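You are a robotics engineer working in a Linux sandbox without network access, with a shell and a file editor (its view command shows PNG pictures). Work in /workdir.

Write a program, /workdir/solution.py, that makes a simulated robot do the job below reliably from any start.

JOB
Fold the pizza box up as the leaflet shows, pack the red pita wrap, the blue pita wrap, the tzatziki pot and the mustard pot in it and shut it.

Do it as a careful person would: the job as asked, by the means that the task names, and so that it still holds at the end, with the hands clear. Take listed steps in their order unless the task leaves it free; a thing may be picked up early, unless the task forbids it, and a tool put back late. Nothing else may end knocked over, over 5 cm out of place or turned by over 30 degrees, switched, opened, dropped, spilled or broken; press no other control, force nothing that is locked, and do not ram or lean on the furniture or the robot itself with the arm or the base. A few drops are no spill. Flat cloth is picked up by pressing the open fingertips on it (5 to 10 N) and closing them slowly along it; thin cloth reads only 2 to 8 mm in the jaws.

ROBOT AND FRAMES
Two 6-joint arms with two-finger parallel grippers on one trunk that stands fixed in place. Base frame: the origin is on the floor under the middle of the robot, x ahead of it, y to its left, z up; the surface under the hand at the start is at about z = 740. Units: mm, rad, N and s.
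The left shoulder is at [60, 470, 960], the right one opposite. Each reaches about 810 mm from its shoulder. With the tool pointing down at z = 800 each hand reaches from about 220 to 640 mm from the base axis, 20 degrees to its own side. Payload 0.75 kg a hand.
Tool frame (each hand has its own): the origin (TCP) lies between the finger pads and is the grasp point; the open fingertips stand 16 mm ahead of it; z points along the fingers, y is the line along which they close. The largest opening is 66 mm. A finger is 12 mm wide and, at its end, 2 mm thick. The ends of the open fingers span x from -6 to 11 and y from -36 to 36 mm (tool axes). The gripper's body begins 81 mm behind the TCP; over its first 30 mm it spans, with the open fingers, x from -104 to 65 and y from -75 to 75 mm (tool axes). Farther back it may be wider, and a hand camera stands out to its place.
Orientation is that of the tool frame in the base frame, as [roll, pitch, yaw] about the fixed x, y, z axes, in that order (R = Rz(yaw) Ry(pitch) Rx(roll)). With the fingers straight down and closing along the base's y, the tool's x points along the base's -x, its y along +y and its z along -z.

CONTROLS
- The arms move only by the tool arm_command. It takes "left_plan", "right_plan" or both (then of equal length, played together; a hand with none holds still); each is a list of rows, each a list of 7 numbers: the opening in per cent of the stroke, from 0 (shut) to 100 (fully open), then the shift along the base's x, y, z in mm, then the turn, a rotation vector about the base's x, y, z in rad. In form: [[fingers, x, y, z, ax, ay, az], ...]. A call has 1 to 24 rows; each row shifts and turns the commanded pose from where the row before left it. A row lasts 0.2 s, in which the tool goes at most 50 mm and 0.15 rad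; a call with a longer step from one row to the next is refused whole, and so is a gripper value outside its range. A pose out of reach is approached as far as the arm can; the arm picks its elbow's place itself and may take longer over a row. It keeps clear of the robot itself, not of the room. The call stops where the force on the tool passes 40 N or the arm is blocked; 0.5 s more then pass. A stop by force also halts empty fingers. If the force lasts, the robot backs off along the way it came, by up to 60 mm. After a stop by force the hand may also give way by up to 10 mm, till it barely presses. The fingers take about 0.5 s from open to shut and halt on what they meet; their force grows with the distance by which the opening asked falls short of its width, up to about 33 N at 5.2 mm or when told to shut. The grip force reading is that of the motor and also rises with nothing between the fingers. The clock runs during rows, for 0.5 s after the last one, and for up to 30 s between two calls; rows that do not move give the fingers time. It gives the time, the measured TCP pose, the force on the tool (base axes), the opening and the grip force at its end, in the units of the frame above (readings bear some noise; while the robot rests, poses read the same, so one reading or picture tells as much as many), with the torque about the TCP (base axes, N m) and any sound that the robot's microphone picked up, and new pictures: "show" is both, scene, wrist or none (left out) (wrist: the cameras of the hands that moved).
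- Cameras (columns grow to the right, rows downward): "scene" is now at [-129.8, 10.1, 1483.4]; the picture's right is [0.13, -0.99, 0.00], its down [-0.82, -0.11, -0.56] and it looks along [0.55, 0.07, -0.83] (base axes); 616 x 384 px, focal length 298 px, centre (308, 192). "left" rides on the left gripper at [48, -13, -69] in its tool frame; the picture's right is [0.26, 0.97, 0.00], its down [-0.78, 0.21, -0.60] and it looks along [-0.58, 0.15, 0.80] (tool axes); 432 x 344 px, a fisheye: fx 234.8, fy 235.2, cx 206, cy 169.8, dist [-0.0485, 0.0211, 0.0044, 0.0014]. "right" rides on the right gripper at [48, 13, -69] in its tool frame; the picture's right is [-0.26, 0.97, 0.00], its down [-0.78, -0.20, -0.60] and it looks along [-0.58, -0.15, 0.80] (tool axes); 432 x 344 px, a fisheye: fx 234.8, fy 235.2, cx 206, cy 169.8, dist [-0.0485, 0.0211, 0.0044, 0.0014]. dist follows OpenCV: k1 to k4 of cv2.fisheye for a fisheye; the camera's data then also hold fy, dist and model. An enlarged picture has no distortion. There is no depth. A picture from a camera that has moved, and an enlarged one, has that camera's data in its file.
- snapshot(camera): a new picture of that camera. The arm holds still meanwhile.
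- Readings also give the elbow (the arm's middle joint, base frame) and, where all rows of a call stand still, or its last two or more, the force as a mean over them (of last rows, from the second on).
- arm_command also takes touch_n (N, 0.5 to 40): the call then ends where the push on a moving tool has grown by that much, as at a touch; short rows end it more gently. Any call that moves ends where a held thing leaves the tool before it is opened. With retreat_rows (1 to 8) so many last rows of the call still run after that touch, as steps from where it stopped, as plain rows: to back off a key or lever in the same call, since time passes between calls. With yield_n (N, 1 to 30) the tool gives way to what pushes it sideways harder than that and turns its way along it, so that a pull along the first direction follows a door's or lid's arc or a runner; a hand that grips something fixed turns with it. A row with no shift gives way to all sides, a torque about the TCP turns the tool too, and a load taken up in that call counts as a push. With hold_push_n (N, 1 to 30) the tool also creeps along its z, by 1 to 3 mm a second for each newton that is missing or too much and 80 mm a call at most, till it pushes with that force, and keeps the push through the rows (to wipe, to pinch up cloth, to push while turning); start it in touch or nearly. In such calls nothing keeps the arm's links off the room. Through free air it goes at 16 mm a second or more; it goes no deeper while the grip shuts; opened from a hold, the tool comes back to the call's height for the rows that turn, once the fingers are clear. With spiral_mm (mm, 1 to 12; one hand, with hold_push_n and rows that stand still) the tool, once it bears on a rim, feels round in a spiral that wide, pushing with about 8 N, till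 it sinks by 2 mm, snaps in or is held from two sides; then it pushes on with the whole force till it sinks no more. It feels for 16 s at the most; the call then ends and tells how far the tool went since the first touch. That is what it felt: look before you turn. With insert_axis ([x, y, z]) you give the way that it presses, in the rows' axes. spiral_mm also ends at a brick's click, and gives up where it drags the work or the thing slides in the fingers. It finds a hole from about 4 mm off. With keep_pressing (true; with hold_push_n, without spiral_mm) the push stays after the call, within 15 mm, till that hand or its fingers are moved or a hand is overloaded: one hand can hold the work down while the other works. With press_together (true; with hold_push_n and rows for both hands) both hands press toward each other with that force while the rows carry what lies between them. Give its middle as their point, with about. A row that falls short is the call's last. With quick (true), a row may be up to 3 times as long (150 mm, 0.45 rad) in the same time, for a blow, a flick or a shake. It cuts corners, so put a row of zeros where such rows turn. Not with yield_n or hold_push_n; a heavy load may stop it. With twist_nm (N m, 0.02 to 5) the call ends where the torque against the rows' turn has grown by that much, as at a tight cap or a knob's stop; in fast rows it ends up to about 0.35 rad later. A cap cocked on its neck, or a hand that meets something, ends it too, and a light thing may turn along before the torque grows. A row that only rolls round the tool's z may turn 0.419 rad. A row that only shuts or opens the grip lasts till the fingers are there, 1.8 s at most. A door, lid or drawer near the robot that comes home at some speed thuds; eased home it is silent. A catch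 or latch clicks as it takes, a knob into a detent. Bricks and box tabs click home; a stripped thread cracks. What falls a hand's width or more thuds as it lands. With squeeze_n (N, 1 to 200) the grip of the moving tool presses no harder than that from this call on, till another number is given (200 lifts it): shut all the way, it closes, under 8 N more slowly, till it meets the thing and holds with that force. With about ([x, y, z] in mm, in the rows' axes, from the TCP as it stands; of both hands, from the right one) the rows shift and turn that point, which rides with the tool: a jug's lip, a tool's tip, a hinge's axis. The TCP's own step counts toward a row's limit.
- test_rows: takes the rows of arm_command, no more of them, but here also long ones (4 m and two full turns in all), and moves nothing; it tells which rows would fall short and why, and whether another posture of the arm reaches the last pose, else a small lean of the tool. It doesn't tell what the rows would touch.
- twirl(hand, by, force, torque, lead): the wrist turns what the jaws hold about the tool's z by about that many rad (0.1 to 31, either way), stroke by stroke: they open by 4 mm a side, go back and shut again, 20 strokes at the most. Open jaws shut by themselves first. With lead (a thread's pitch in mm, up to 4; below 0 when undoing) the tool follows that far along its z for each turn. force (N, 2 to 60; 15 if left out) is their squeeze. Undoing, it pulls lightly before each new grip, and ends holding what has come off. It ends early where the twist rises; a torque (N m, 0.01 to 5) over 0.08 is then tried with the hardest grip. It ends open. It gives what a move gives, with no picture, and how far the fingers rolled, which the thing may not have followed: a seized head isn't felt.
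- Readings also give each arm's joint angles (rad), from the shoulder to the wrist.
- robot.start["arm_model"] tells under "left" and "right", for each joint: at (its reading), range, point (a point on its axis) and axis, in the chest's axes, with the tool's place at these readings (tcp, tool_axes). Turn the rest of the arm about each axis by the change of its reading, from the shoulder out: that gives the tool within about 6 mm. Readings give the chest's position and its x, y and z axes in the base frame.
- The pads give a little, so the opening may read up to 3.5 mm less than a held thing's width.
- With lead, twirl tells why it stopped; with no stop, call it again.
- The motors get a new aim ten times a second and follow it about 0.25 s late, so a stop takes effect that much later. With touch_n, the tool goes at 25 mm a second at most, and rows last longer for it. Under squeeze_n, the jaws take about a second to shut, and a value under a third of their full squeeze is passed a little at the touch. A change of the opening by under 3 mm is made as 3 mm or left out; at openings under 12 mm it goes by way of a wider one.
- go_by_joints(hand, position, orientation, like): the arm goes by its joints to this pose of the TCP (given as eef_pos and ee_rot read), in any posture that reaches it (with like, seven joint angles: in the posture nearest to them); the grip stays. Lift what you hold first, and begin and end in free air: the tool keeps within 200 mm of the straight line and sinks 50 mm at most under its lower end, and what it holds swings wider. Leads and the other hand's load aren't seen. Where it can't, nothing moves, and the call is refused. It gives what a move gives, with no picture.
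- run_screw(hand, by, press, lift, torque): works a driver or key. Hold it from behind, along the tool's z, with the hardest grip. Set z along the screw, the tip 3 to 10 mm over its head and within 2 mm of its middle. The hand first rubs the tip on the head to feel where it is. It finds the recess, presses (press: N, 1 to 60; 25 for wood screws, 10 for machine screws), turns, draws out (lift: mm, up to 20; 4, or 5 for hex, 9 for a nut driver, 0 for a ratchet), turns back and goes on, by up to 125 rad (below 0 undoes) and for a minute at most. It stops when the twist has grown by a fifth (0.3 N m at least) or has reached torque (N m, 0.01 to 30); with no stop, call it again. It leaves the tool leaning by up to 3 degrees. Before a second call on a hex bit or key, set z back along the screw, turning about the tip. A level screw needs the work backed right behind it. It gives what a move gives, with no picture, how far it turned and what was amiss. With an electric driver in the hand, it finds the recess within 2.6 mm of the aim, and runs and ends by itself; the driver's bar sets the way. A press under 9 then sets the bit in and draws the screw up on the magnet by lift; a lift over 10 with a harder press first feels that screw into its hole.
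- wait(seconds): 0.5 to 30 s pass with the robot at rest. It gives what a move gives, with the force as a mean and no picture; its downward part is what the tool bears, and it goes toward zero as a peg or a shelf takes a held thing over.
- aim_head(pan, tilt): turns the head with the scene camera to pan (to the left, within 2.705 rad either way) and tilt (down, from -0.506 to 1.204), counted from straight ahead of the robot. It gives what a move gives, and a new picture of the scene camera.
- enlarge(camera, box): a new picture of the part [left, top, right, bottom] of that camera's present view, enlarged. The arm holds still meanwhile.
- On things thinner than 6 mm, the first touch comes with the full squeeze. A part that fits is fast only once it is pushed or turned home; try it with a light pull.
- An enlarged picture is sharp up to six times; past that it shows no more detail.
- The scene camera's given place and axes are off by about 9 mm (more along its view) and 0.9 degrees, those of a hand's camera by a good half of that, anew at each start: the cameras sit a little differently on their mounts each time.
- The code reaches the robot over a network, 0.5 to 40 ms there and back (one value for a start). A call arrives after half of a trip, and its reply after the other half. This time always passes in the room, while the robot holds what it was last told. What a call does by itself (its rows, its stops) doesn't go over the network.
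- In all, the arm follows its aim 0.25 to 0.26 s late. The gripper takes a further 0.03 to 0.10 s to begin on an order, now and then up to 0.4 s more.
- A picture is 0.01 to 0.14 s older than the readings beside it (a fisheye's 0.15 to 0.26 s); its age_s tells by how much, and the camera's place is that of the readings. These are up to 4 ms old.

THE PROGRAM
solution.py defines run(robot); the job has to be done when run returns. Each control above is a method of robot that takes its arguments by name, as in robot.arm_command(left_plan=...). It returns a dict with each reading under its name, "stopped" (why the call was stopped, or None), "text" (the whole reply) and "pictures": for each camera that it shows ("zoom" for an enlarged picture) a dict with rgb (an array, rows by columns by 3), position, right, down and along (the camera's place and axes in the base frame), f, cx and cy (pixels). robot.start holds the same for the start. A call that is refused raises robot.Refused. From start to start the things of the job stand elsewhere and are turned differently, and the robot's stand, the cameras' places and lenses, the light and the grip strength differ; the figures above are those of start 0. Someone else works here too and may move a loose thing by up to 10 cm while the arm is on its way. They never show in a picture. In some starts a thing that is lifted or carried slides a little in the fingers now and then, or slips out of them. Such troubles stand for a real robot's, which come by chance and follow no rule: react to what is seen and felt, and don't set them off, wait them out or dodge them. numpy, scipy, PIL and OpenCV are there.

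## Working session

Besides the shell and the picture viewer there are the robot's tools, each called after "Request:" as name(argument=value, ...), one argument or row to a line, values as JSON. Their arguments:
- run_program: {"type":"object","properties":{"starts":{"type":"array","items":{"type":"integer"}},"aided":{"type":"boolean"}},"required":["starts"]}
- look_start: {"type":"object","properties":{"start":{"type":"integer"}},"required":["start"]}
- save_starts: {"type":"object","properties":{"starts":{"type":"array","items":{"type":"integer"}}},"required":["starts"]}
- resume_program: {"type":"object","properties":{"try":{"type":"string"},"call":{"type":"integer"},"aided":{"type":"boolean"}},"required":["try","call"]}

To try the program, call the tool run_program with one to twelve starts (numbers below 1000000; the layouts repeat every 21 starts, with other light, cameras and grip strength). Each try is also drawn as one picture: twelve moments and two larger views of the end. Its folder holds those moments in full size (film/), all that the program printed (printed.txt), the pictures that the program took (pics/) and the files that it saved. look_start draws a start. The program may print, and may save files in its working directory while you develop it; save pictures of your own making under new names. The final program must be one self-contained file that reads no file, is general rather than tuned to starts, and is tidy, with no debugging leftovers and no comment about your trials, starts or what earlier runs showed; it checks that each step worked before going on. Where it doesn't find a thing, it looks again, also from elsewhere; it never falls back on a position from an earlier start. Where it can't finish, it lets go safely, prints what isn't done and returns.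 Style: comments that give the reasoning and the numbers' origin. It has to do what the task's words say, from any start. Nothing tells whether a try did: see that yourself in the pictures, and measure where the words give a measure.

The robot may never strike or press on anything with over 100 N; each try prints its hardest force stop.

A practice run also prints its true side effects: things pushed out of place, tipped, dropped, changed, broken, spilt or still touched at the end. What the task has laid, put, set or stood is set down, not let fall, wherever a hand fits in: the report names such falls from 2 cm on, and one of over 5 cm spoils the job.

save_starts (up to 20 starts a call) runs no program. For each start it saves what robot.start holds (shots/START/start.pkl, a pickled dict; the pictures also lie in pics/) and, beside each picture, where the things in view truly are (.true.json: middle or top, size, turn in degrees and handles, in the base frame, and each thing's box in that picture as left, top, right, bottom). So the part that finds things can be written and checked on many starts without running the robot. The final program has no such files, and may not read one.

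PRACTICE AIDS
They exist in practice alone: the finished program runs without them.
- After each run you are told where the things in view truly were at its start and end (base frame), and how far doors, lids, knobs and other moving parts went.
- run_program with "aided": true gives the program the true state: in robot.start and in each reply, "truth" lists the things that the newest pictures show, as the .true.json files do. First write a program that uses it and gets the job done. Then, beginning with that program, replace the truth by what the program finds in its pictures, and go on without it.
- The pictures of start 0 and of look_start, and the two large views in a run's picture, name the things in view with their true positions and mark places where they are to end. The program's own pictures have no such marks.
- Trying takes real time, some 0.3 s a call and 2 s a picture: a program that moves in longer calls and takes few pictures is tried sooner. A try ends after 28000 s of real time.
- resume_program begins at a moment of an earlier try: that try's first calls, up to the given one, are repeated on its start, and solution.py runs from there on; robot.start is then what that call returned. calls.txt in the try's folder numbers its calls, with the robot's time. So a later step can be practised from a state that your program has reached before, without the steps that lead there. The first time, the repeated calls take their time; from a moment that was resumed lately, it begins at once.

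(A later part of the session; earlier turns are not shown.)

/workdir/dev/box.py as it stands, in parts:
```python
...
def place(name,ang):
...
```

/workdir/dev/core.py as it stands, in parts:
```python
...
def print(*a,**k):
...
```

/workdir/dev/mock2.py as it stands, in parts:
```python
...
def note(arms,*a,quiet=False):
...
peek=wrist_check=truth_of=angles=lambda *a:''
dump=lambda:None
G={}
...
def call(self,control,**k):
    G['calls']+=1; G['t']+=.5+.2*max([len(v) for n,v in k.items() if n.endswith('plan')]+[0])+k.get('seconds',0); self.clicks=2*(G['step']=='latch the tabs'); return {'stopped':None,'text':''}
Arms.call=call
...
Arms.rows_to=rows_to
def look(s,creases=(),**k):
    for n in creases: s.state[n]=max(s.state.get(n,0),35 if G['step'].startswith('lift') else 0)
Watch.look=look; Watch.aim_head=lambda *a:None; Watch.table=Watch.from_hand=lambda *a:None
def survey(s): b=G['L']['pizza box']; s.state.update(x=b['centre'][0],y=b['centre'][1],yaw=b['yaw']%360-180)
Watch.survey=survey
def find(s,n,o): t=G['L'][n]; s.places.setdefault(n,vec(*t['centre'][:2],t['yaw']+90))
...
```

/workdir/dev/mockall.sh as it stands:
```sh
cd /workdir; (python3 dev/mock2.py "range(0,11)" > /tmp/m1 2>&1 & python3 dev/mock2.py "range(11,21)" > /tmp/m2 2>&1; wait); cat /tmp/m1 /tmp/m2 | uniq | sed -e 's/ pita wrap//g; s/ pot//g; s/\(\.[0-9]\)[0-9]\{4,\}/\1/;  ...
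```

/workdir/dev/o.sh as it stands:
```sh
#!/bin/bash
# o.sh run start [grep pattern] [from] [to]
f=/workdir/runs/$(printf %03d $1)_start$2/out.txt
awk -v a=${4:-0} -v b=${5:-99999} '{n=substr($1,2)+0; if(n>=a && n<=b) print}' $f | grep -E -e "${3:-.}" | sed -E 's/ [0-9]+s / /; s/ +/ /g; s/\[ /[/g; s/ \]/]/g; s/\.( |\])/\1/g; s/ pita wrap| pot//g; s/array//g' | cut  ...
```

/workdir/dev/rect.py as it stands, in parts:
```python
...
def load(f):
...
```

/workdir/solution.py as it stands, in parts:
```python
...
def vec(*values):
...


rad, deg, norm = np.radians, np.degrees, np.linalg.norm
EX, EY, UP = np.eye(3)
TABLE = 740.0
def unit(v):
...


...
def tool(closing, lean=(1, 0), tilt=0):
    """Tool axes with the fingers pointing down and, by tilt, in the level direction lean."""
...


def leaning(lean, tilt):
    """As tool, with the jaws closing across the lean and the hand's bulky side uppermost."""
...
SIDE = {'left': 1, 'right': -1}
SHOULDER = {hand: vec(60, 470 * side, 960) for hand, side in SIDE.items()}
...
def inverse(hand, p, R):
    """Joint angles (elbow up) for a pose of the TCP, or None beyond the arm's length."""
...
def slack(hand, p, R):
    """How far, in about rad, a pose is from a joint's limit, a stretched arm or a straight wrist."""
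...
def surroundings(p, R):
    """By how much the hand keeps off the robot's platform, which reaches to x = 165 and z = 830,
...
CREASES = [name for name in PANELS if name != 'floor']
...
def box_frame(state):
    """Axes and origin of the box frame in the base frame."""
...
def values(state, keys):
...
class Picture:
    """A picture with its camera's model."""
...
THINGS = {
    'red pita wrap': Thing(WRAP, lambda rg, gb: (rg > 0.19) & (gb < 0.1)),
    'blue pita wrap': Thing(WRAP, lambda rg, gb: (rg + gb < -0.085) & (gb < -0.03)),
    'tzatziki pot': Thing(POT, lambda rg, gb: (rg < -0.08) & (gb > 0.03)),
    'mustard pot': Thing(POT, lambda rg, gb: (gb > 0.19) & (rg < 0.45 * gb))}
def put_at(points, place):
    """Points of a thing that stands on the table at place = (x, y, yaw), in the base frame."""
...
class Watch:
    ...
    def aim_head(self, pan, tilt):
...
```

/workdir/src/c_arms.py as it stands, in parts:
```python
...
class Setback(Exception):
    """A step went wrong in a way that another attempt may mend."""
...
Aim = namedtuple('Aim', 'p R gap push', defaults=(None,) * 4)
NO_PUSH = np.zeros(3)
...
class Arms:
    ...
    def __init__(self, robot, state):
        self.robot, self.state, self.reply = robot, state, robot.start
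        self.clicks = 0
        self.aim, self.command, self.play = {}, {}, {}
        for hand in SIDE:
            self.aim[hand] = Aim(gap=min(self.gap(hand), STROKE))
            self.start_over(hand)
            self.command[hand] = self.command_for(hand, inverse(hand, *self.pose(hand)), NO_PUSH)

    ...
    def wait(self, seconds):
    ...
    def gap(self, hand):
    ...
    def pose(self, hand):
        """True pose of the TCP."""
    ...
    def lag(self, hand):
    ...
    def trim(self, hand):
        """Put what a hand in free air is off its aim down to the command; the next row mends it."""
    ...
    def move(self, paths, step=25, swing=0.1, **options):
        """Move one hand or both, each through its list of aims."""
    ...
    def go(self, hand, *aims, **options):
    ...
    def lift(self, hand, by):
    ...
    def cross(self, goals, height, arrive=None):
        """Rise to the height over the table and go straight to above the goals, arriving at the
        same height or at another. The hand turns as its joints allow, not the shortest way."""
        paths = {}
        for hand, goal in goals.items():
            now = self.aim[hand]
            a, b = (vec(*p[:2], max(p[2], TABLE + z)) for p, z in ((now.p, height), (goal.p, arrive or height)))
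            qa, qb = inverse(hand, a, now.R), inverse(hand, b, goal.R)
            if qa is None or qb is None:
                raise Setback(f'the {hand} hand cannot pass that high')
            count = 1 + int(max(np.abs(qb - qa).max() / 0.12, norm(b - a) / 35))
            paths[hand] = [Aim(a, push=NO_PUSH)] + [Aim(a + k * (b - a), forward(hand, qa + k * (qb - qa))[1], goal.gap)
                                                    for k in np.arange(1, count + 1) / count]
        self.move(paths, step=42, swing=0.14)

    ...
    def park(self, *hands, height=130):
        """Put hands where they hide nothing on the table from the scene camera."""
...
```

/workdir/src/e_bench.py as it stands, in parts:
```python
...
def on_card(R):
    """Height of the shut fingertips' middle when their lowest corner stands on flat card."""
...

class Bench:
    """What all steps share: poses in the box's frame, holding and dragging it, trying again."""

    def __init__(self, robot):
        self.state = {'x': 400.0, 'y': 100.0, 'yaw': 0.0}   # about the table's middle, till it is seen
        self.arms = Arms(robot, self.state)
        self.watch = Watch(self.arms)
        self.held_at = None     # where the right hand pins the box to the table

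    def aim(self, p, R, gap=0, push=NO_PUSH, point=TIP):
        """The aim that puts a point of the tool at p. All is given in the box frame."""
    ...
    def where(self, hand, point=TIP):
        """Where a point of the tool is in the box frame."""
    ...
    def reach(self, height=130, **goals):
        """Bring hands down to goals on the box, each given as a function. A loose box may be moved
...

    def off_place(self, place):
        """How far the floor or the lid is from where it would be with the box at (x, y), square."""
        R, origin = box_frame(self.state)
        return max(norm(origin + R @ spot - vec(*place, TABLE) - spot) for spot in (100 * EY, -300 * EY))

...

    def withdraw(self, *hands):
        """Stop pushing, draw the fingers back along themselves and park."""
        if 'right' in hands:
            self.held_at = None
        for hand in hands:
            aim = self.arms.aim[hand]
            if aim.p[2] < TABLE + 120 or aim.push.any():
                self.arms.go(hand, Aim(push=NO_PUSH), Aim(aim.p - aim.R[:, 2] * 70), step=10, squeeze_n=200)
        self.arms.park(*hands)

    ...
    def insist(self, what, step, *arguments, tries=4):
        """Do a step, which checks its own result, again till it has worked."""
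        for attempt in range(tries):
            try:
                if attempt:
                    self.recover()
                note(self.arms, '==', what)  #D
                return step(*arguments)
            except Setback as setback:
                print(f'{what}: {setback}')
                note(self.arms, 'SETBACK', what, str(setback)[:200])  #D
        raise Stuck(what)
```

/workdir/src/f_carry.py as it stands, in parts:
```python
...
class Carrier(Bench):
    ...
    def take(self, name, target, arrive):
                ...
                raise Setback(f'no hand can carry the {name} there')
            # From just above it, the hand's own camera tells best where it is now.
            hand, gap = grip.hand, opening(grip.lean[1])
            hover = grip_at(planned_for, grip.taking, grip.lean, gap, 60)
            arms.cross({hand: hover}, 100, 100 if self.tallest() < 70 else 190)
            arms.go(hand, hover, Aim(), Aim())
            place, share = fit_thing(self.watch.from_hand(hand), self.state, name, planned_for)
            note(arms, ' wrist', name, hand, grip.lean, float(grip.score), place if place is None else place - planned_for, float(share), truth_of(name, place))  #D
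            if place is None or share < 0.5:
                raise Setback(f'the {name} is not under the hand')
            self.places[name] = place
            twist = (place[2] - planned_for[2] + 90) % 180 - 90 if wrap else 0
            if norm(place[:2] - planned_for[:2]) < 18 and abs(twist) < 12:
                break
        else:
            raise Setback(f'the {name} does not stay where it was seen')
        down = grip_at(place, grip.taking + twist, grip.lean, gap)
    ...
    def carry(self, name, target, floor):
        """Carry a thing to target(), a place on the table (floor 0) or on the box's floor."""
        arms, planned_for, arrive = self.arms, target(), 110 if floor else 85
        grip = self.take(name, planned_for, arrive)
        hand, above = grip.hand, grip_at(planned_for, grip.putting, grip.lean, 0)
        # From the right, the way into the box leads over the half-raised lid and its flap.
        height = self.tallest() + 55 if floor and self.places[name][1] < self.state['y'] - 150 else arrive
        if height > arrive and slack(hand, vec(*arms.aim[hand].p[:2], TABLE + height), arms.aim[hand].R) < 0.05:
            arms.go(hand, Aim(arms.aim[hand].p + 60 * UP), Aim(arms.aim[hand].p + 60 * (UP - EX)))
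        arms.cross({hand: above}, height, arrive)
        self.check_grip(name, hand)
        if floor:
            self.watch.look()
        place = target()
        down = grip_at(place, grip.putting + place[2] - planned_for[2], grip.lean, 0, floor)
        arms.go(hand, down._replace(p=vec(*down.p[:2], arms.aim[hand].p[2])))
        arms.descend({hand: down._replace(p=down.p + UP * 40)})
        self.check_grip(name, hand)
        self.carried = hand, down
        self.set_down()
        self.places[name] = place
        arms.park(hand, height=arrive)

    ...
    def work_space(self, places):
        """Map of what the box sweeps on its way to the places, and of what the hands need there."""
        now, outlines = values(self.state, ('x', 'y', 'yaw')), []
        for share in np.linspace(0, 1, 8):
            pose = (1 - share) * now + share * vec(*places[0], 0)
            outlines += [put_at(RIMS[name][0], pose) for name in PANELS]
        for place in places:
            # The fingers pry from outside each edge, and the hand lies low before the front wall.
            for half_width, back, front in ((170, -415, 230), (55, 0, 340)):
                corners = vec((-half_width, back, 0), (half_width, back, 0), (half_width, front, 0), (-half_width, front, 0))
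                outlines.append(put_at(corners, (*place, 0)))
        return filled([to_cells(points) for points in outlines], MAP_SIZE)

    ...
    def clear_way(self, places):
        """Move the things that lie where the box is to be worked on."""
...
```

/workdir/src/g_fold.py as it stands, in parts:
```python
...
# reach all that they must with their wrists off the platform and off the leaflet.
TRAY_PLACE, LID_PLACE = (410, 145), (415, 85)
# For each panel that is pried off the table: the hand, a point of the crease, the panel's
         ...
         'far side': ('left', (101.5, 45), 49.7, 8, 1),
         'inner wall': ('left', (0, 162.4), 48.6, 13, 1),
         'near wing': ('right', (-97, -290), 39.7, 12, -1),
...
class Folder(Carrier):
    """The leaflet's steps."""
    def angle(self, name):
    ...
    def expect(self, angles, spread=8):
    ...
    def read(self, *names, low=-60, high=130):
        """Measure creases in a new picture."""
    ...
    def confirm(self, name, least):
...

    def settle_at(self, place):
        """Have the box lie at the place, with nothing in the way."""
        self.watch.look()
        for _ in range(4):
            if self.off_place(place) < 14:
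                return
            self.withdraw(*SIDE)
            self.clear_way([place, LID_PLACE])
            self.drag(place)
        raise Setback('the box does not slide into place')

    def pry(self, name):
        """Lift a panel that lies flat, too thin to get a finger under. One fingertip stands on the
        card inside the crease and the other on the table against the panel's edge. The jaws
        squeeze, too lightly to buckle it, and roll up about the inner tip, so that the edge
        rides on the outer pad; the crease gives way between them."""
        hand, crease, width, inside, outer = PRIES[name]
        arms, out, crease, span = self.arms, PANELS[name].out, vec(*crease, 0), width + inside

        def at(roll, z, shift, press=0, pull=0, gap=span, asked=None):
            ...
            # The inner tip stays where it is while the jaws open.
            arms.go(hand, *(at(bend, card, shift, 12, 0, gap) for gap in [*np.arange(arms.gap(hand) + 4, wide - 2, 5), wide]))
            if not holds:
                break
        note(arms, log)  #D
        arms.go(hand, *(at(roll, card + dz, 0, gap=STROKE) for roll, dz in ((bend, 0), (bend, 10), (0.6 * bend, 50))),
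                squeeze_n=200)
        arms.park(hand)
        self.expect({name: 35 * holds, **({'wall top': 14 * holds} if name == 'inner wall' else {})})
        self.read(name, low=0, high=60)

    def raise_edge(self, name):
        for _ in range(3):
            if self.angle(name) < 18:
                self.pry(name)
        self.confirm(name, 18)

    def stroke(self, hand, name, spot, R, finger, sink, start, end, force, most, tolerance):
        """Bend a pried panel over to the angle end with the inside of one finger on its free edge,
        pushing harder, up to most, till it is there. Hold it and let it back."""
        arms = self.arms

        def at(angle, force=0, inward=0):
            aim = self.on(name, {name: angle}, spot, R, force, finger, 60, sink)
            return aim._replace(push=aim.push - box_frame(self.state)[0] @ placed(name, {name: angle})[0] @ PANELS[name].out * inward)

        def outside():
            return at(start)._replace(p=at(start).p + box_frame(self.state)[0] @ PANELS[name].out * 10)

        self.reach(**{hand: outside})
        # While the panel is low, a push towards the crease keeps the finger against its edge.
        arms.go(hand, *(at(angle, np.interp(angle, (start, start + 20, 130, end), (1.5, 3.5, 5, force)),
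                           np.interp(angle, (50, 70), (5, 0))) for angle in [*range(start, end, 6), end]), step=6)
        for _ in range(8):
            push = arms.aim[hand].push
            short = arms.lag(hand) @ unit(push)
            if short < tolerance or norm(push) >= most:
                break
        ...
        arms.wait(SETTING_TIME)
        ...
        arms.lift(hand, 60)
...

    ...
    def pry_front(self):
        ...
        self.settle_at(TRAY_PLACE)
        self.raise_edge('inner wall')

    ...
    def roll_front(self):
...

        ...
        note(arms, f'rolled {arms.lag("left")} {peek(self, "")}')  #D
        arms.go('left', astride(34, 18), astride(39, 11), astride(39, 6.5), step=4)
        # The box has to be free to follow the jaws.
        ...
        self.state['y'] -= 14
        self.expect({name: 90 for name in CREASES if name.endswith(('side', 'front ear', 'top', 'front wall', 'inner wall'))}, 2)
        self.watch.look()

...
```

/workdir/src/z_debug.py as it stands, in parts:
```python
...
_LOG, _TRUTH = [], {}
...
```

```bash
cd /workdir; python3 - <<'E'
import re
def sub(f,a,b,n=1):
    s=open('src/'+f).read(); assert s.count(a)>=1,(f,a); open('src/'+f,'w').write(s.replace(a,b) if n==0 else s.replace(a,b,n))
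def between(f,a,b,new):
    s=open('src/'+f).read(); i=s.index(a); j=s.index(b,i); open('src/'+f,'w').write(s[:i]+new+s[j:])
between('e_bench.py','    def off_place(','    def withdraw(','''    def errand(self, spot, place):
        """How far, and which way, a spot of the box has to go for the box to lie square at a place."""
        R, origin = box_frame(self.state)
        return vec(place.x, place.y, TABLE) + spot - origin - R @ spot

    def off_place(self, place):
        return max(norm(self.errand(EY * y, place)) for y in place.ends)

    def drag(self, place):
        """Slide the box to a place, a fingertip on its floor and one on its lid. The pads grip the
        card little better than the card grips the table and so slip, which the camera makes up for."""
        arms, spots = self.arms, {'left': [(0, 30), (0, -20)], 'right': [(30, -250), (0, -320), (70, -220)]}

        def at(spot, R, dz):
            return self.aim((*spot, on_card(R) + dz), box_frame(self.state)[0].T @ R)

        def ease(hand, spot, R):
            low, way = at(spot, R, 0).p, self.errand(vec(*spot, 0), place)
            free = min(min(slack(hand, p, R), surroundings(p, R)[0] / 100)
                       for p in (low, low + 120 * UP, low + 1.2 * way, low + way + 120 * UP))
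            # A finger that leans into its way digs in.
            return min(free, 0.12) - 0.15 * max(R[:, 2] @ unit(way), 0) + 0.1 * -R[2, 2]

        tools = {hand: [leaning((ahead, -0.8 * SIDE[hand]), tilt) for tilt in (0, 10, 20, 30) for ahead in (0.6, 0)]
                 for hand in SIDE}
        touch = {hand: max(product(spots[hand], tools[hand]), key=lambda entry: ease(hand, *entry)) for hand in SIDE}
        self.reach(left=lambda: at(*touch['left'], 10), right=lambda: at(*touch['right'], 10))
        arms.move({hand: [at(*touch[hand], 0), Aim(push=-8 * UP), Aim()] for hand in SIDE}, step=4)
        for hand in SIDE:
            arms.trim(hand)
        note(arms, 'drag', *[(self.where(h), touch[h][1][:, 2]) for h in SIDE])  #D
        for _ in range(9):
            ways = {hand: self.errand(self.where(hand) * (1, 1, 0), place) for hand in SIDE}
            longest = max(map(norm, ways.values()))
            if longest < 5:
                break
            # Short legs keep the tips near their arcs while the box turns. Each also pushes
            # along its way with what the table's friction takes.
            share = min(1, 45 / longest)
            arms.move({hand: [Aim(push=5 * way / longest - 9 * UP), Aim(arms.aim[hand].p + share * way), Aim()]
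                       for hand, way in ways.items()}, step=7)
            note(arms, ' leg', *[(ways[h][:2], arms.lag(h), vec(arms.reply[h + '_wrist_force'])) for h in SIDE])  #D
            self.state.update(zip(('x', 'y', 'yaw'), (1 - 0.8 * share) * values(self.state, ('x', 'y', 'yaw'))
                                  + 0.8 * share * vec(place.x, place.y, 0)))
            self.watch.look()
        arms.move({hand: [Aim(arms.pose(hand)[0] + UP * dz, push=NO_PUSH) for dz in (2, 30)] for hand in SIDE}, step=12)
        arms.park(*SIDE)
        self.watch.look()

''')
sub('e_bench.py','''            arms.trim(hand)
        note(arms, 'drag',''','''            arms.aim[hand] = arms.aim[hand]._replace(p=arms.pose(hand)[0])
        note(arms, 'drag',''')
sub('e_bench.py','''class Bench:''','''# Where the box's floor is to lie, and from which Y to which that matters.
Place = namedtuple('Place', 'x y ends')


class Bench:''')
sub('e_bench.py','''                note(self.arms, '==', what)  #D''','''                note(self.arms, '==', what); mark(self, what)  #D''')
sub('f_carry.py',"pose = (1 - share) * now + share * vec(*places[0], 0)","pose = (1 - share) * now + share * vec(*places[0][:2], 0)")
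sub('f_carry.py',"put_at(corners, (*place, 0))","put_at(corners, (*place[:2], 0))")
sub('f_carry.py',"if place is None or share < 0.5:","if place is None or share < 0.3:")
between('f_carry.py',"        if height > arrive and slack(","        arms.cross({hand: above}","")
sub('c_arms.py','''            qa, qb = inverse(hand, a, now.R), inverse(hand, b, goal.R)
''','''            # An arm that is stretched draws in as it rises.
            inward = unit((SHOULDER[hand] - a) * (1, 1, 0))
            a = next((a + inward * d for d in range(0, 101, 10) if slack(hand, a + inward * d, now.R) > -0.03), a)
            qa, qb = inverse(hand, a, now.R), inverse(hand, b, goal.R)
''')
sub('g_fold.py',"TRAY_PLACE, LID_PLACE = (410, 145), (415, 85)","TRAY_PLACE, LID_PLACE = Place(405, 146, (150, -150)), Place(413, 80, (100, -300))")
sub('g_fold.py',"'inner wall': ('left', (0, 162.4), 48.6, 13, 1),","'wall top': ('left', (0, 155.7), 55.3, 6.3, 1),")
between('g_fold.py','    def settle_at(','    def pry(','''    def move_to(self, place):
        self.withdraw(*SIDE)
        self.watch.look()
        self.clear_way([place, LID_PLACE])
        for _ in range(3):
            if self.off_place(place) > 10:
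                self.drag(place)
        if self.off_place(place) > 16:
            raise Setback('the box does not slide into place')

    def settle_at(self, place):
        """Work drifts the box; 16 mm is what the arms' reach allows."""
        self.watch.look()
        if self.off_place(place) > 16:
            self.move_to(place)

''')
sub('g_fold.py',"self.expect({name: 35 * holds, **({'wall top': 14 * holds} if name == 'inner wall' else {})})","self.expect({name: 30 * holds})")
between('g_fold.py','    def raise_edge(','    def stroke(','''    def raise_edge(self, name, least=18):
        for _ in range(3):
            if self.angle(name) < least:
                self.pry(name)
        self.confirm(name, least)

''')
sub('g_fold.py',"self.raise_edge('inner wall')","self.raise_edge('wall top', 14)")
between('g_fold.py',"        arms.go('left', astride(34, 18)","        self.expect({name: 90 for name in CREASES if","""        arms.go('left', astride(34, 18), astride(39, 11), astride(39, 8), step=4)
        mark(self, 'astride')  #D
        self.pinch_home()

    def pinch_home(self):
        arms = self.arms

        def astride(gap, z, asked=None, force=0):
            return self.aim((0, 109 - gap / 2, z), tool((0, 1)), gap if asked is None else asked, -UP * force)

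        try:
            arms.go('left', *(astride(gap, z) for gap, z in ((35, 8), (31, 8), (27, 8), (23, 8), (19, 9), (15, 10))),
                    *[astride(9, 11, 0)] * 4)
        except Setback as s:
            note(arms, 'pinch stop', s)  #D
            arms.go('left', *[astride(9, 11, 0)] * 4)
        note(arms, f'pinch {arms.gap("left")} {self.where("left")} {peek(self, "")}')  #D
        arms.wait(2)
        arms.go('left', *[astride(9, 11, 0)] * 3, squeeze_n=8)
        note(arms, f'light {arms.gap("left")} {self.where("left")} {peek(self, "")}')  #D
        arms.go('left', astride(9, 3.2, 0, 8), *[astride(9, 3.2, 0, 14)] * 3, step=2)
        note(arms, f'rubbed {arms.gap("left")} {self.where("left")} {peek(self, "")}')  #D
        arms.go('left', *[astride(9, 8, 46)] * 4, squeeze_n=200)
        note(arms, f'opened {arms.gap("left")} {self.where("left")} {peek(self, "")}')  #D
        arms.lift('left', 70)
        self.withdraw(*SIDE)
""")
open('src/h_run.py','w').write('''

def steps(job):
    """The job in order: what each step does, the step and its arguments."""
    sides, rim = ('near', 'far'), ('near wing', 'far wing', 'lid flap')
    return [('look the blank over', job.look_around),
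            ('make room', job.move_to, TRAY_PLACE),
            *((f'lift the {side} side', job.pry_side, side) for side in sides),
            *((f'fold the {side} side', job.fold_side, side) for side in sides),
            *((f'fold the {side} {end} ear', job.fold_ear, side, end) for end in ('front', 'back') for side in sides),
            ('lift the front wall', job.pry_front),
            ('raise the front wall', job.raise_front),
            ('roll the front wall over', job.roll_front),
            ('latch the tabs', job.latch),
            ('fold the back wall', job.tip_up),
            *((f'lift the {name}', job.raise_edge, name) for name in rim),
            *((f'fold the {name}', job.fold_rim, name) for name in rim),
            ('lower the tray', job.lower_tray),
            *((f'pack the {name}', job.pack, name) for name in THINGS),
            ('shut the lid', job.shut)]


def run(robot):
    job = Folder(robot)
    job = resumed(job)  #D
    todo = steps(job)
    todo = rest(todo)  #D
    try:
        while todo:
            job.insist(*todo[0])
            todo.pop(0)
    except Stuck:
        print('Not done:', ', '.join(step[0] for step in todo))
    finally:  #D
        dump()  #D
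''')
sub('g_fold.py','''    def move_to(''','''    def look_around(self):
        self.arms.park(*SIDE, height=240)
        # From here the scene camera has the whole table in view.
        self.watch.aim_head(0.08, 0.95)
        self.watch.survey()

    def move_to(''')
s=open('src/z_debug.py').read()
s+='''RESUME, UNTIL, _MARKS, _AT = None, None, {}, {}
def mark(job, what):
    robot, job.arms.robot = job.arms.robot, None
    reply, job.arms.reply = job.arms.reply, {k: v for k, v in job.arms.reply.items() if k != 'pictures'}
    scene = job.watch.scene; job.watch.scene = None
    if scene: _MARKS['scene'] = scene.data
    if what in [s[0] for s in steps(job)]: _AT['step'] = what
    _MARKS[len(_LOG)] = _pickle.dumps((_AT['step'], what, {k: v for k, v in vars(job).items() if k not in ('arms', 'watch')}, vars(job.arms), {k: v for k, v in vars(job.watch).items() if k != 'arms'}) and
        _plain((_AT['step'], what, {k: v for k, v in vars(job).items() if k not in ('arms', 'watch')}, vars(job.arms), {k: v for k, v in vars(job.watch).items() if k != 'arms'})))
    job.arms.robot, job.arms.reply, job.watch.scene = robot, reply, scene
    if what not in [s[0] for s in steps(job)]: note(job.arms, 'MARK', what)
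    _pickle.dump(_MARKS, open('marks.pkl', 'wb'))
def _plain(x):
    if isinstance(x, Aim): return ('AIM', *x)
    if isinstance(x, dict): return {k: _plain(v) for k, v in x.items()}
    if isinstance(x, tuple): return tuple(_plain(v) for v in x)
    return x
def _typed(x):
    if isinstance(x, tuple) and len(x) == 5 and isinstance(x[0], str) and x[0] == 'AIM': return Aim(*x[1:])
    if isinstance(x, dict): return {k: _typed(v) for k, v in x.items()}
    if isinstance(x, tuple): return tuple(_typed(v) for v in x)
    return x
def resumed(job):
    if RESUME:
        folder, n = RESUME; M = _pickle.load(open(f'/workdir/runs/{folder}/marks.pkl', 'rb')); robot = job.arms.robot
        _AT['step'], _AT['what'], a, b, c = _typed(_pickle.loads(M[n]))
        vars(job).update(a); vars(job.arms).update(b); vars(job.watch).update(c)
        job.arms.robot = robot; job.arms.state = job.watch.state = job.state; job.watch.scene = Picture('scene', M['scene'])
        _LOG.extend([None] * n)
    return job
def rest(todo):
    names = [s[0] for s in todo]
    todo = todo[names.index(_AT['step']) if RESUME else 0:names.index(UNTIL) + 1 if UNTIL else None]
    if RESUME and _AT['what'] != _AT['step']: todo[0] = (todo[0][0], getattr(todo[0][1].__self__, _AT['what']))
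    return todo
'''
s=s.replace("""_pickle.dumps((_AT['step'], what, {k: v for k, v in vars(job).items() if k not in ('arms', 'watch')}, vars(job.arms), {k: v for k, v in vars(job.watch).items() if k != 'arms'}) and
        _plain(""","_pickle.dumps(_plain(")
open('src/z_debug.py','w').write(s)
sub('g_fold.py',"mark(self, 'astride')","mark(self, 'pinch_home')")
sub('c_arms.py','''        self.clicks = 0
''','''        self.clicks = 0
        if RESUME: self.aim = {}; return  #D
''')
s=open('dev/mock2.py').read()
s=s.replace("dump=lambda:None","dump=mark=lambda *a:None").replace("return {'stopped':None,'text':''}","return {'stopped':None,'text':''}")
s=s.replace("def look(s,creases=(),**k):\n","def look(s,creases=(),**k):\n    if sys._getframe(1).f_code.co_name=='drag':\n        f=sys._getframe(1).f_locals; P=f['place']\n        if 'share' in f and f['longest']>=5: k=.2*f['share']/(1-.8*f['share']); s.state.update(zip(('x','y','yaw'),(1-k)*values(s.state,('x','y','yaw'))+k*vec(P.x,P.y,0)))\n")
open('dev/mock2.py','w').write(s)
E
cat > dev/mk.sh <<'E'
#!/bin/bash
# development build: the source parts, the debug hooks and optional lines of python
cd /workdir/src; cat [a-h]_*.py z_debug.py > ../solution.py; for l in "$@"; do echo "$l" >> ../solution.py; done; python3 -m py_compile ../solution.py
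E
bash dev/mk.sh; cat dev/mockall.sh; time bash dev/mockall.sh 2>&1 | sed 's/np.float64//g' | cut -c1-150 | grep -v "lift the near side: slack 0.1" | head -120
```

```text
cd /workdir; (python3 dev/mock2.py "range(0,11)" > /tmp/m1 2>&1 & python3 dev/mock2.py "range(11,21)" > /tmp/m2 2>&1; wait); cat /tmp/m1 /tmp/m2 | uniq | sed -e 's/ pita wrap//g; s/ pot//g; s/\(\.[0-9]\)[0-9]\{4,\}/\1/; s/ hands 50//; s/ clear True//; s/ things 50//' | tr -s ' ' | tr '\n' ';' | sed 's/;\([0-9]\)/\n\1/g' | cut -c1-330
0; wrist red left (10, -15) 93.0; lift the near side: slack 0.33 clear False
1; wrist red left (-25, -15) 49.5; make room: slack 0.09 clear False things 99; lift the near side: slack 0.36 clear False
2; wrist red left (0, -20) 67.4; lift the near side: slack 0.33 clear False; pack the red: slack 0.01
3; lift the near side: slack 0.33 clear False
4; lift the near side: slack 0.33 clear False
5; lift the near side: slack 0.33 clear False
6; lift the near side: slack 0.33 clear False
7; lift the near side: slack 0.33 clear False
8; wrist blue right (20, 0) 146.3; lift the near side: slack 0.33 clear False
9; lift the near side: slack 0.33 clear False
10; wrist tzatziki left (45, 0) 178.0; lift the near side: slack 0.33 clear False; pack the tzatziki: slack 0.12 clear False things 21
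11; lift the near side: slack 0.34 clear False; pack the mustard: slack 0.11 clear False things 12
12; wrist red left (10, 5) 159.9; lift the near side: slack 0.33 clear False; pack the mustard: slack 0.11 clear False things 12
13; lift the near side: slack 0.33 clear False
14; lift the near side: slack 0.33 clear False
15; lift the near side: slack 0.33 clear False
16; lift the near side: slack 0.33 clear False
17; lift the near side: slack 0.33 clear False
18; lift the near side: slack 0.33 clear False
19; wrist blue right (-30, -20) -82.4; lift the near side: slack 0.33 clear False; pack the blue: slack -0.03 clear False things 10
20; lift the near side: slack 0.33 clear False;
real	2m30.735s
user	4m47.137s
sys	0m0.148s
```

Request:
run_program(
  starts=[0,18],
  aided=true,
)

```text
start 0: the program ran to its end; ended at 986 s after 590 calls; force stops 0; side effects: none; picture: runs/062_start0/film.png
truly, at the start (base frame, mm): pizza box middle [401.0, 93.0, 741.0], turned 143.0 degrees; red pita wrap middle [251.0, 479.0, 757.0], turned -18.0 degrees; pizza box inside top [400.0, 91.0, 743.0], turned 143.0 degrees; blue pita wrap middle [415.0, -390.0, 757.0], turned 120.0 degrees; tzatziki pot middle [436.0, 506.0, 756.0], turned -3.0 degrees; mustard pot middle [263.0, -275.0, 756.0], turned -131.0 degrees; pizza box inner wall middle [514.0, 241.0, 741.0], turned to 0.0 degrees (shut 90.0, open 0.0); pizza box wall top middle [497.0, 219.0, 741.0], turned to 0.0 degrees (shut 90.0, open 0.0); pizza box right front ear middle [381.0, 274.0, 741.0], turned to 0.0 degrees (shut 90.0, open 0.0); pizza box back wall middle [322.0, -12.0, 741.0], turned to -0.0 degrees (shut 90.0, open 0.0); pizza box front wall middle [481.0, 197.0, 741.0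], turned to -0.0 degrees (shut 90.0, open 0.0); pizza box left back ear middle [423.0, -88.0, 741.0], turned to 0.0 degrees (shut 90.0, open 0.0); pizza box lid middle [246.0, -113.0, 741.0], turned to -0.0 degrees (shut 90.0, open 0.0); pizza box left lid wing middle [337.0, -186.0, 741.0], turned to 0.0 degrees (shut 90.0, open 0.0); pizza box left side middle [502.0, 16.0, 741.0], turned to 0.0 degrees (shut 90.0, open 0.0); pizza box right back ear middle [222.0, 64.0, 741.0], turned to 0.0 degrees (shut 90.0, open 0.0)
truly, at the end (base frame, mm): pizza box middle [409.0, 140.0, 741.0], turned -176.0 degrees; red pita wrap middle [251.0, 479.0, 757.0], turned -18.0 degrees; pizza box inside top [409.0, 138.0, 743.0], turned -176.0 degrees; blue pita wrap middle [415.0, -390.0, 757.0], turned 120.0 degrees; tzatziki pot middle [440.0, 552.0, 756.0], turned -16.0 degrees; mustard pot middle [288.0, -391.0, 756.0], turned 83.0 degrees; pizza box right lid wing middle [310.0, -110.0, 815.0], turned to 0.3 degrees (shut 90.0, open 0.0); pizza box right back ear middle [343.0, 30.0, 766.0], turned to 86.4 degrees (shut 90.0, open 0.0); pizza box lid middle [426.0, -99.0, 813.0], turned to -2.0 degrees (shut 90.0, open 0.0); pizza box right side middle [308.0, 133.0, 766.0], turned to 89.9 degrees (shut 90.0, open 0.0); pizza box back wall middle [418.0, 12.0, 754.0], turned to 29.8 degrees (shut 90.0, open 0.0); pizza box lid flap middle [433.0, -206.0, 870.0], turned to 0.3 degrees (shut 90.0, open 0.0); pizza box left back ear middle [490.0, 41.0, 766.0], turned to 87.6 degrees (shut 90.0, open 0.0); pizza box right front ear middle [330.0, 238.0, 766.0], turned to 89.6 degrees (shut 90.0, open 0.0); pizza box left lid wing middle [542.0, -94.0, 815.0], turned to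 0.1 degrees (shut 90.0, open 0.0); pizza box wall top middle [402.0, 243.0, 791.0], turned to 80.9 degrees (shut 90.0, open 0.0)
truly, parts that move: pizza box inner wall turns from 90 (shut) to 0 (open) degrees: 0 at the start, -1.3 to 109.7 on the way, 98.2 at the end; pizza box wall top turns from 90 (shut) to 0 (open) degrees: 0 at the start, -0.1 to 97.3 on the way, 80.9 at the end; pizza box right front ear turns from 90 (shut) to 0 (open) degrees: 0 at the start, -74 to 129.8 on the way, 89.6 at the end; pizza box back wall turns from 90 (shut) to 0 (open) degrees: -0 at the start, -0 to 90 on the way, 29.8 at the end; pizza box front wall turns from 90 (shut) to 0 (open) degrees: -0 at the start, -0.2 to 90.6 on the way, 89.5 at the end; pizza box left back ear turns from 90 (shut) to 0 (open) degrees: 0 at the start, -78.9 to 149.4 on the way, 87.6 at the end; pizza box lid turns from 90 (shut) to 0 (open) degrees: -0 at the start, -2 to 0.2 on the way, -2 at the end; pizza box left lid wing turns from 90 (shut) to 0 (open) degrees: 0 at the start, 0 to 0.2 on the way, 0.1 at the end
make room: the right hand cannot reach [514. -48. 761.]
lift the near wing: the near wing stands at only -9 degrees
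lift the near wing: the box is not to be seen as expected
lift the near wing: the box is not to be seen as expected
lift the near wing: the box is not to be seen as expected
Not done: lift the near wing, lift the far wing, lift the lid flap, fold the near wing, fold the far wing, fold the lid flap, lower the tray, pack the red pita wrap, pack the blue pita wrap, pack the tzatziki pot, pack the mustard pot, shut the lid

start 18: the program ran to its end; ended at 706 s after 389 calls; force stops 1, the hardest at 42 N; side effects: none; picture: runs/062_start18/film.png
truly, at the start (base frame, mm): pizza box middle [397.0, 43.0, 741.0], turned 161.0 degrees; red pita wrap middle [612.0, 403.0, 757.0], turned 76.0 degrees; pizza box inside top [397.0, 42.0, 743.0], turned 161.0 degrees; blue pita wrap middle [503.0, -300.0, 757.0], turned 105.0 degrees; tzatziki pot middle [462.0, 444.0, 756.0], turned -73.0 degrees; mustard pot middle [439.0, -423.0, 756.0], turned -36.0 degrees; pizza box back wall middle [354.0, -80.0, 741.0], turned to -0.0 degrees (shut 90.0, open 0.0); pizza box lid middle [312.0, -199.0, 741.0], turned to 0.0 degrees (shut 90.0, open 0.0); pizza box right back ear middle [235.0, -38.0, 741.0], turned to 0.0 degrees (shut 90.0, open 0.0); pizza box right lid wing middle [201.0, -164.0, 741.0], turned to 0.0 degrees (shut 90.0, open 0.0); pizza box left back ear middle [473.0, -122.0, 741.0], turned to 0.0 degrees (shut 90.0, open 0.0); pizza box left lid wing middle [421.0, -241.0, 741.0], turned to 0.0 degrees (shut 90.0, open 0.0); pizza box right front ear middle [323.0, 210.0, 741.0], turned to -0.0 degrees (shut 90.0, open 0.0); pizza box wall top middle [450.0, 194.0, 741.0], turned to 0.0 degrees (shut 90.0, open 0.0); pizza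 box front wall middle [441.0, 167.0, 741.0], turned to -0.0 degrees (shut 90.0, open 0.0); pizza box inner wall middle [459.0, 219.0, 741.0], turned to 0.0 degrees (shut 90.0, open 0.0)
truly, at the end (base frame, mm): pizza box middle [398.0, 138.0, 742.0], turned 179.0 degrees; red pita wrap middle [612.0, 403.0, 757.0], turned 76.0 degrees; pizza box inside top [398.0, 136.0, 743.0], turned 179.0 degrees; blue pita wrap middle [559.0, -420.0, 757.0], turned -46.0 degrees; tzatziki pot middle [509.0, 496.0, 756.0], turned -85.0 degrees; mustard pot middle [439.0, -423.0, 756.0], turned -36.0 degrees; pizza box inner wall middle [402.0, 325.0, 742.0], turned to -0.0 degrees (shut 90.0, open 0.0); pizza box wall top middle [401.0, 297.0, 742.0], turned to -0.0 degrees (shut 90.0, open 0.0); pizza box right front ear middle [323.0, 249.0, 770.0], turned to 78.6 degrees (shut 90.0, open 0.0); pizza box front wall middle [401.0, 269.0, 742.0], turned to 0.0 degrees (shut 90.0, open 0.0); pizza box left front ear middle [479.0, 244.0, 771.0], turned to 80.5 degrees (shut 90.0, open 0.0); pizza box lid flap middle [388.0, -241.0, 742.0], turned to 0.2 degrees (shut 90.0, open 0.0); pizza box right side middle [292.0, 141.0, 766.0], turned to 81.0 degrees (shut 90.0, open 0.0); pizza box left side middle [504.0, 136.0, 766.0], turned to 78.2 degrees (shut 90.0, open 0.0); pizza box right lid wing middle [275.0, -120.0, 742.0], turned to 0.2 degrees (shut 90.0, open 0.0); pizza box lid middle [391.0, -119.0, 741.0], turned to 0.0 degrees (shut 90.0, open 0.0)
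truly, parts that move: pizza box back wall turns from 90 (shut) to 0 (open) degrees: -0 at the start, -0.1 to 3.2 on the way, -0 at the end; pizza box lid turns from 90 (shut) to 0 (open) degrees: 0 at the start, -0.5 to 0.2 on the way, 0 at the end; pizza box right back ear turns from 90 (shut) to 0 (open) degrees: 0 at the start, -72.1 to 146.6 on the way, 86.5 at the end; pizza box right lid wing turns from 90 (shut) to 0 (open) degrees: 0 at the start, 0 to 0.2 on the way, 0.2 at the end; pizza box left back ear turns from 90 (shut) to 0 (open) degrees: 0 at the start, -78.9 to 0.2 on the way, -23.7 at the end; pizza box left lid wing turns from 90 (shut) to 0 (open) degrees: 0 at the start, 0 to 0.2 on the way, 0.2 at the end; pizza box right front ear turns from 90 (shut) to 0 (open) degrees: -0 at the start, -72.1 to 134.3 on the way, 78.6 at the end; pizza box wall top turns from 90 (shut) to 0 (open) degrees: 0 at the start, 0 to 0 on the way, -0 at the end
fold the far back ear: stopped in row 4 (left hand): the arm was blocked (hand on something outside); the commanded pose is now the measured one
fold the far back ear: stopped in row 3 (left hand): the force on the tool passed its limit at 42 N (the readings are from after the stop); the commanded pose is now the measured one
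fold the far back ear: the far back ear stands at only -26 degrees
fold the far back ear: the far back ear stands at only -28 degrees
Not done: fold the far back ear, lift the front wall, raise the front wall, roll the front wall over, latch the tabs, fold the back wall, lift the near wing, lift the far wing, lift the lid flap, fold the near wing, fold the far wing, fold the lid flap, lower the tray, pack the red pita wrap, pack the blue pita wrap, pack the tzatziki pot, pack the mustard pot, shut the lid
```

```bash
cd /workdir; bash dev/o.sh 62 0 'drag|leg|SETB|look ' 100 175 | head -40; echo; bash dev/o.sh 62 0 '==|SETB|pinch|light|rubbed|opened|press|HEARD|STOP|pry|look!|MARK' 175 | cut -c1-200
```

```text
#134 look [408.2 87.7 -37.2] q=0.99 [7.2 -3.3 -0.2]
#137 drag (([-0.5, 31.7, 3.4]), ([0., -0., -1])) (([31.7, -251 , 4.8]), ([0., 0., -1]))
#138 leg (([-22.5, 64.5]), ([-3 , -4.1, 0.9]), ([4.9, -4.7, 10.5])) (([155.1, 26.4]), ([-2.7, 4.3, 0]), ([-1.5, -0.2, 1.8]))
#139 look [411.1 104.9 -31.4] q=0.99 [7.1 -4.1 -0.4]
#140 leg (([-24 , 43.1]), ([-3 , -4.9, 0.4]), ([2.4, -1.2, 10.1])) (([127.3, 32.2]), ([-0.3, 5.7, 0.2]), ([-3.6, -3.4, 1.4]))
#141 look [410.2 119.3 -25.7] q=0.96 [7.2 -3.7 -0.7]
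#142 leg (([-19.6, 25.8]), ([-4 , -5.1, 0.4]), ([3.6, 0.7, 12.1])) (([102.1, 32.7]), ([-0.3, 5 , -0.1]), ([-4.7, -3.5, 0.5]))
#143 look [409.7 130.6 -20.1] q=0.96 [6.7 -3.4 -0.1]
#144 leg (([-15.5, 12.9]), ([-4.2, -4.4, 0.5]), ([4 , -0.7, 11.5])) (([76 , 30.7]), ([0.2, 3.2, -0]), ([-7.9, -5.6, 1.8]))
#145 look [408.5 138.9 -13.9] q=0.94 [6.5 -3.1 0.1]
#146 leg (([-10.4, 4.1]), ([-4.1, -4.6, 0.3]), ([1.7, 1.4, 8.9])) (([49.1, 24.6]), ([0.8, 2.8, -0.4]), ([-9.7, -8 , 3.3]))
#147 look [406.6 144.5 -6] q=0.90 [6.6 -3.5 -0]
#147 SETBACK make room the right hand cannot reach [514 -48 761]
#152 look [407 144.4 -5.8] q=0.86 [7 -3.6 -0.8]
#159 look [406.8 144.5 -5.9] q=0.90 [6.8 -3.5 -0.9]
#162 drag (([-0.6, 30.7, 2.9]), ([0., -0., -1])) (([28 , -251.3, 4.7]), ([0., 0., -1]))
#163 leg (([-5 , 1.6]), ([-2.1, -1.6, -0.1]), ([1.2, 0.6, 7.2])) (([24.1, 3.1]), ([3.2, 0.7, -0]), ([-5.5, -1.9, 4]))
#164 look [408.5 147.7 -2.9] q=0.91 [6.5 -3.3 -0.9]
#165 leg (([-5 , -1.8]), ([-1.3, -2.9, 0.1]), ([3.2, 0.5, 9.4])) (([9.2, -0.3]), ([3.3, 0.7, 0.1]), ([-6.4, -2.3, 7.3]))
#166 look [406.7 147.7 -1.2] q=0.93 [6.7 -3.3 -0.2]
#169 look [406.8 147.9 -0.9] q=0.83 [6.8 -3.1 0.1]
#170 look [406.9 147.9 -0.9] q=0.85 [6.9 -3.1 0.1]
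#172 look [406.7 147.8 -0.9] q=0.81 [6.7 -3.2 0.1]

#193 pry near side wrist=[0.9 1.1 -0.1] q=1.0 zo=0.4 zi=3.0 out=7.2 6.7/-0.3 5.2/-0.0 -5.3/0.5 | seat d=16 g=58.7 -0.2/0.1 [22: g=56.8 d=16] | seat d=16 g=57.4 [38: g=51.2 d=16]
#196 look! [411.8 145.5 -0.8] q=0.84 [7.8 -3.5 0.2] Nside=29/31
#196 == lift the far side
#224 pry far side wrist=[-0.5 -0.6 0.2] q=1.0 zo=0.1 zi=2.6 out=5.8 0.8/-0.1 0.7/0.1 0.6/0.1 | seat d=10 g=57.8 0.2/0.4 0.3/0.4 0.3/0.4 0.3/0.4 [22: g=55.4 d=10] | seat d=8 g=47.2 [38: g=45.5 d=8]
#227 look! [401.5 144 -0] q=0.84 [6.5 -4 -0] Fside=27/24
#227 == fold the near side
#246 look! [402.6 140.6 -1.1] q=0.93 [5.6 -3.4 -1.1] Nside=99/94
#246 == fold the far side
#261 look! [393.9 141.7 2.2] q=0.91 [6.9 -3.3 -0.8] Fside=93/96
#261 == fold the near front ear
#298 look! [401.1 143.2 0.5] q=0.97 [6.1 -3.8 -0.5] NFear=75/76
#298 == fold the far front ear
#311 look! [400.6 142.7 0.5] q=0.92 [5.6 -3.3 -0.5] FFear=77/81
#311 == fold the near back ear
#332 look! [399.1 140.4 0.5] q=0.85 [7.1 -3.6 -0.5] NBear=87
#332 == fold the far back ear
#353 look! [397.9 138.1 0.2] q=0.86 [6.9 -3.9 -0.8] FBear=84
#353 == lift the front wall
#376 pry wall top wrist=[0.8 -0.1 0.1] q=1.0 zo=0.1 zi=2.6 out=6.7 6.9/-0.1 -1.6/0.2 -1.6/0.2 | seat d=8 g=61.1 -0.0/0.1 [22: g=56.1 d=5] | seat d=4 g=54.1 [38: g=52.1 d=4]
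#379 look! [398 132.5 0.1] q=0.86 [6 -3.5 -0.9] Wtop=9/11
#401 pry wall top wrist=[1.4 -0.1 0.1] q=1.0 zo=0.2 zi=2.6 out=8.0 4.7/-0.1 1.4/-0.2 -2.3/-0.2 | seat d=10 g=61.4 -0.1/0.2 [22: g=53.8 d=4] | seat d=3 g=51.5 [38: g=50.2 d=4]
#404 look! [399.5 125.2 -0.1] q=0.85 [6.5 -3.8 -0.1] Wtop=17/17
#404 == raise the front wall
#456 look! [400.8 146.8 0.3] q=0.82 [4.8 -3.2 -0.7] Fwall=52/49 Wtop=2/15
#456 == roll the front wall over
#464 MARK pinch_home
#466 pinch 8.2 [1.9 104.6 11.8] NFear=90 Iwall=110 Wtop=70 Nside=90 Fwall=90 NBear=86 Fside=90 FBear=88 FFear=90
#469 light 8.9 [1.5 104.7 11.8] NFear=90 Iwall=110 Wtop=70 Nside=90 Fwall=90 NBear=86 Fside=90 FBear=88 FFear=90
#470 HEARD click, click
#471 rubbed 8.9 [0.6 104.8 3.9] NFear=90 Iwall=99 Wtop=81 Nside=90 Fwall=90 NBear=86 Fside=90 FBear=88 FFear=90
#473 opened 45.9 [-1 109.2 7.1] NFear=90 Iwall=98 Wtop=81 Nside=90 Fwall=90 NBear=86 Fside=90 FBear=88 FFear=90
#479 == latch the tabs
#485 == fold the back wall
#522 look! [412.8 79 -0.6] q=0.79 tipped=87
#522 == lift the near wing
#536 pry near wing wrist=[-0.3 1 0.3] q=1.0 zo=1.5 zi=4.2 out=8.3 4.3/-0.2 3.9/-0.1 -1.8/0.0 | seat d=14 g=51.2 -0.1/-0.0 [22: g=29.7 d=12]
#539 look! [413.4 81.3 0.5] q=0.89 Nwing=-13
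#554 pry near wing wrist=[-5.1 0.2 -0.2] q=0.6 zo=1.3 zi=4.3 out=8.3 5.2/0.3 1.7/0.3 -0.1/0.1 | seat d=12 g=48.8 0.1/-0.1 [22: g=29.7 d=11]
#557 look! [407.8 86.9 3.3] q=0.93 Nwing=-11
#571 pry near wing wrist=[-4.8 -0.8 -0] q=0.7 zo=1.3 zi=4.4 out=7.6 7.0/0.1 1.0/0.2 -0.8/0.3 | seat d=10 g=48.2 -0.1/-0.3 [22: g=29.4 d=8]
#574 look! [399.9 91.9 6.3] q=0.93 Nwing=-9
#574 SETBACK lift the near wing the near wing stands at only -9 degrees
#576 == lift the near wing
#580 SETBACK lift the near wing the box is not to be seen as expected
#581 == lift the near wing
#585 SETBACK lift the near wing the box is not to be seen as expected
#586 == lift the near wing
#590 SETBACK lift the near wing the box is not to be seen as expected
```

```bash
cd /workdir; bash dev/o.sh 62 18 'drag|leg|SETB|look ' 100 160 | head -30; echo; bash dev/o.sh 62 18 '==|SETB|STOP|pry|look!|ear|landed' 150 | cut -c1-200
```

```text
#136 look [406 48.6 -18.6] q=0.99 [9 5.6 0.4]
#139 drag (([-1.9, 31.2, 2.6]), ([0., -0., -1])) (([28.6, -253.1, 4]), ([0., 0., -1]))
#140 leg (([-11 , 98.4]), ([-1.6, -3.4, -0]), ([1.2, -3.6, 10.5])) (([81.1, 93.3]), ([1.1, 0.4, -0.2]), ([-3.7, -3.9, 5.7]))
#141 look [408.1 85.4 -13.1] q=0.96 [8.1 5.4 0.9]
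#142 leg (([-10.6, 60.6]), ([-1.4, -4.2, -0.1]), ([1.3, -2.5, 10.7])) (([54.7, 61]), ([1.1, -0.2, -0.2]), ([-5.3, -5.2, 3.6]))
#143 look [406.4 117.8 -7] q=0.93 [7.4 5.8 1]
#144 leg (([-5.6, 27.9]), ([-1.3, -3.2, -0.3]), ([0.9, -2.5, 10.9])) (([28.9, 30.6]), ([1.7, 0.5, -0.1]), ([-5 , -4.8, 3.6]))
#145 look [405.6 143.8 -1.2] q=0.96 [6.6 5.8 0.8]
#146 leg (([-1.4, 2.1]), ([-2.1, -3.1, -0.3]), ([2.4, -4.1, 9.3])) (([4.5, 3]), ([1.1, -0.3, -0.2]), ([-5.9, -5.2, 1.9]))
#147 look [405.5 145.4 -0.5] q=0.96 [7.5 5.4 0.5]
#150 look [405.5 145.8 -0.5] q=0.94 [7.5 5.8 0.5]
#151 look [405.5 145.8 -0.5] q=0.93 [7.5 5.8 0.5]
#153 look [405.4 145.6 -0.5] q=0.93 [7.4 5.6 0.5]

#150 == lift the near side
#155 landed ('left', ([0.6, -4 , 2.2]))
#171 pry near side wrist=[-0 -0.3 0.3] q=1.0 zo=0.2 zi=3.0 out=6.1 -4.8/-0.0 -4.8/-0.0 -4.8/-0.0 | seat d=15 g=59.1 -0.1/-0.1 [22: g=55.6 d=14] | seat d=14 g=54.3 [38: g=49.7 d=14]
#174 look! [414.3 142.7 -1.3] q=0.87 [7.3 5.7 0.7] Nside=28/29
#174 == lift the far side
#179 landed ('left', ([3.5, -1 , 4.9]))
#188 pry far side wrist=[-0.3 -1.9 0.4] q=1.0 zo=-0.0 zi=2.6 out=5.7 -0.8/0.3 -0.8/0.3 -0.8/0.3 | seat d=11 g=57.5 -0.0/0.0 [22: g=37.8 d=9]
#192 look! [408 141.3 -0.3] q=0.87 [7 5.3 0.7] Fside=9/8
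#216 pry far side wrist=[0.2 -0.3 0.5] q=1.0 zo=-0.1 zi=2.4 out=5.8 0.4/0.3 -0.1/0.3 -0.7/0.1 | seat d=10 g=54.8 -0.0/0.2 [22: g=52.9 d=12] | seat d=12 g=46.7 [38: g=45.4 d=14]
#219 look! [397.9 141.4 -0.2] q=0.88 [6.9 5.4 0.8] Fside=25/23
#219 == fold the near side
#229 landed ('left', ([2.7, -3.7, 0.4]))
#233 stroke near side short=-0.2 F=18 Nside=157
#238 look! [402.8 137.7 -2.5] q=0.98 [6.8 5.7 0.5] Nside=97/94
#238 == fold the far side
#253 look! [393 139.7 0.7] q=0.98 [7 5.7 0.7] Fside=92/96
#253 == fold the near front ear
#260 ear near front ear lag=[0.6 -0 1.1] NFear=133
#266 look! [392.7 139.5 0.7] q=0.97 [6.7 5.5 0.7] NFear=78/79
#266 == fold the far front ear
#273 ear far front ear lag=[-1.7 -2.9 -0.1] FFear=136
#279 look! [393.6 139 0.3] q=0.94 [6.6 5 0.3] FFear=78/81
#279 == fold the near back ear
#293 ear near back ear lag=[0.6 0.6 1.4] NBear=147
#300 look! [392.6 139.3 0.2] q=0.92 [6.6 5.3 0.2] NBear=87
#300 == fold the far back ear
#305 landed ('right', ([-0.6, -1.8, -1.8]))
#312 STOP stopped in row 4 (left hand): the arm was blocked (hand on something outside); the commanded pose is now the measured one
#312 SETBACK fold the far back ear stopped in row 4 (left hand): the arm was blocked (hand on something outside); the commanded pose is now the measured one
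#315 == fold the far back ear
#320 landed ('right', ([-3 , -3 , -1.9]))
#325 landed ('left', ([-18.5, 3.9, -40.4]))
#326 STOP stopped in row 3 (left hand): the force on the tool passed its limit at 42 N (the readings are from after the stop); the commanded pose is now the mea
#326 SETBACK fold the far back ear stopped in row 3 (left hand): the force on the tool passed its limit at 42 N (the readings are from after the stop); the commanded pose is now the measured one
#329 == fold the far back ear
#341 landed ('right', ([2.1, 1.4, 1.5]))
#351 landed ('right', ([-2.1, -1.2, -1.1]))
#356 landed ('left', ([0.6, -2.3, 3.7]))
#360 ear far back ear lag=[-3.8 -0.1 -0.1] FBear=-22
#367 look! [403.6 145.7 -0.4] q=0.86 [6.6 5.7 0.6] FBear=-26
#367 SETBACK fold the far back ear the far back ear stands at only -26 degrees
#368 == fold the far back ear
#378 landed ('left', ([3.1, -1 , 2.9]))
#382 ear far back ear lag=[-4.8 -2.4 0.2] FBear=-24
#389 look! [404.4 143.7 -0.8] q=0.87 [6.4 5.7 0.2] FBear=-28
#389 SETBACK fold the far back ear the far back ear stands at only -28 degrees
```

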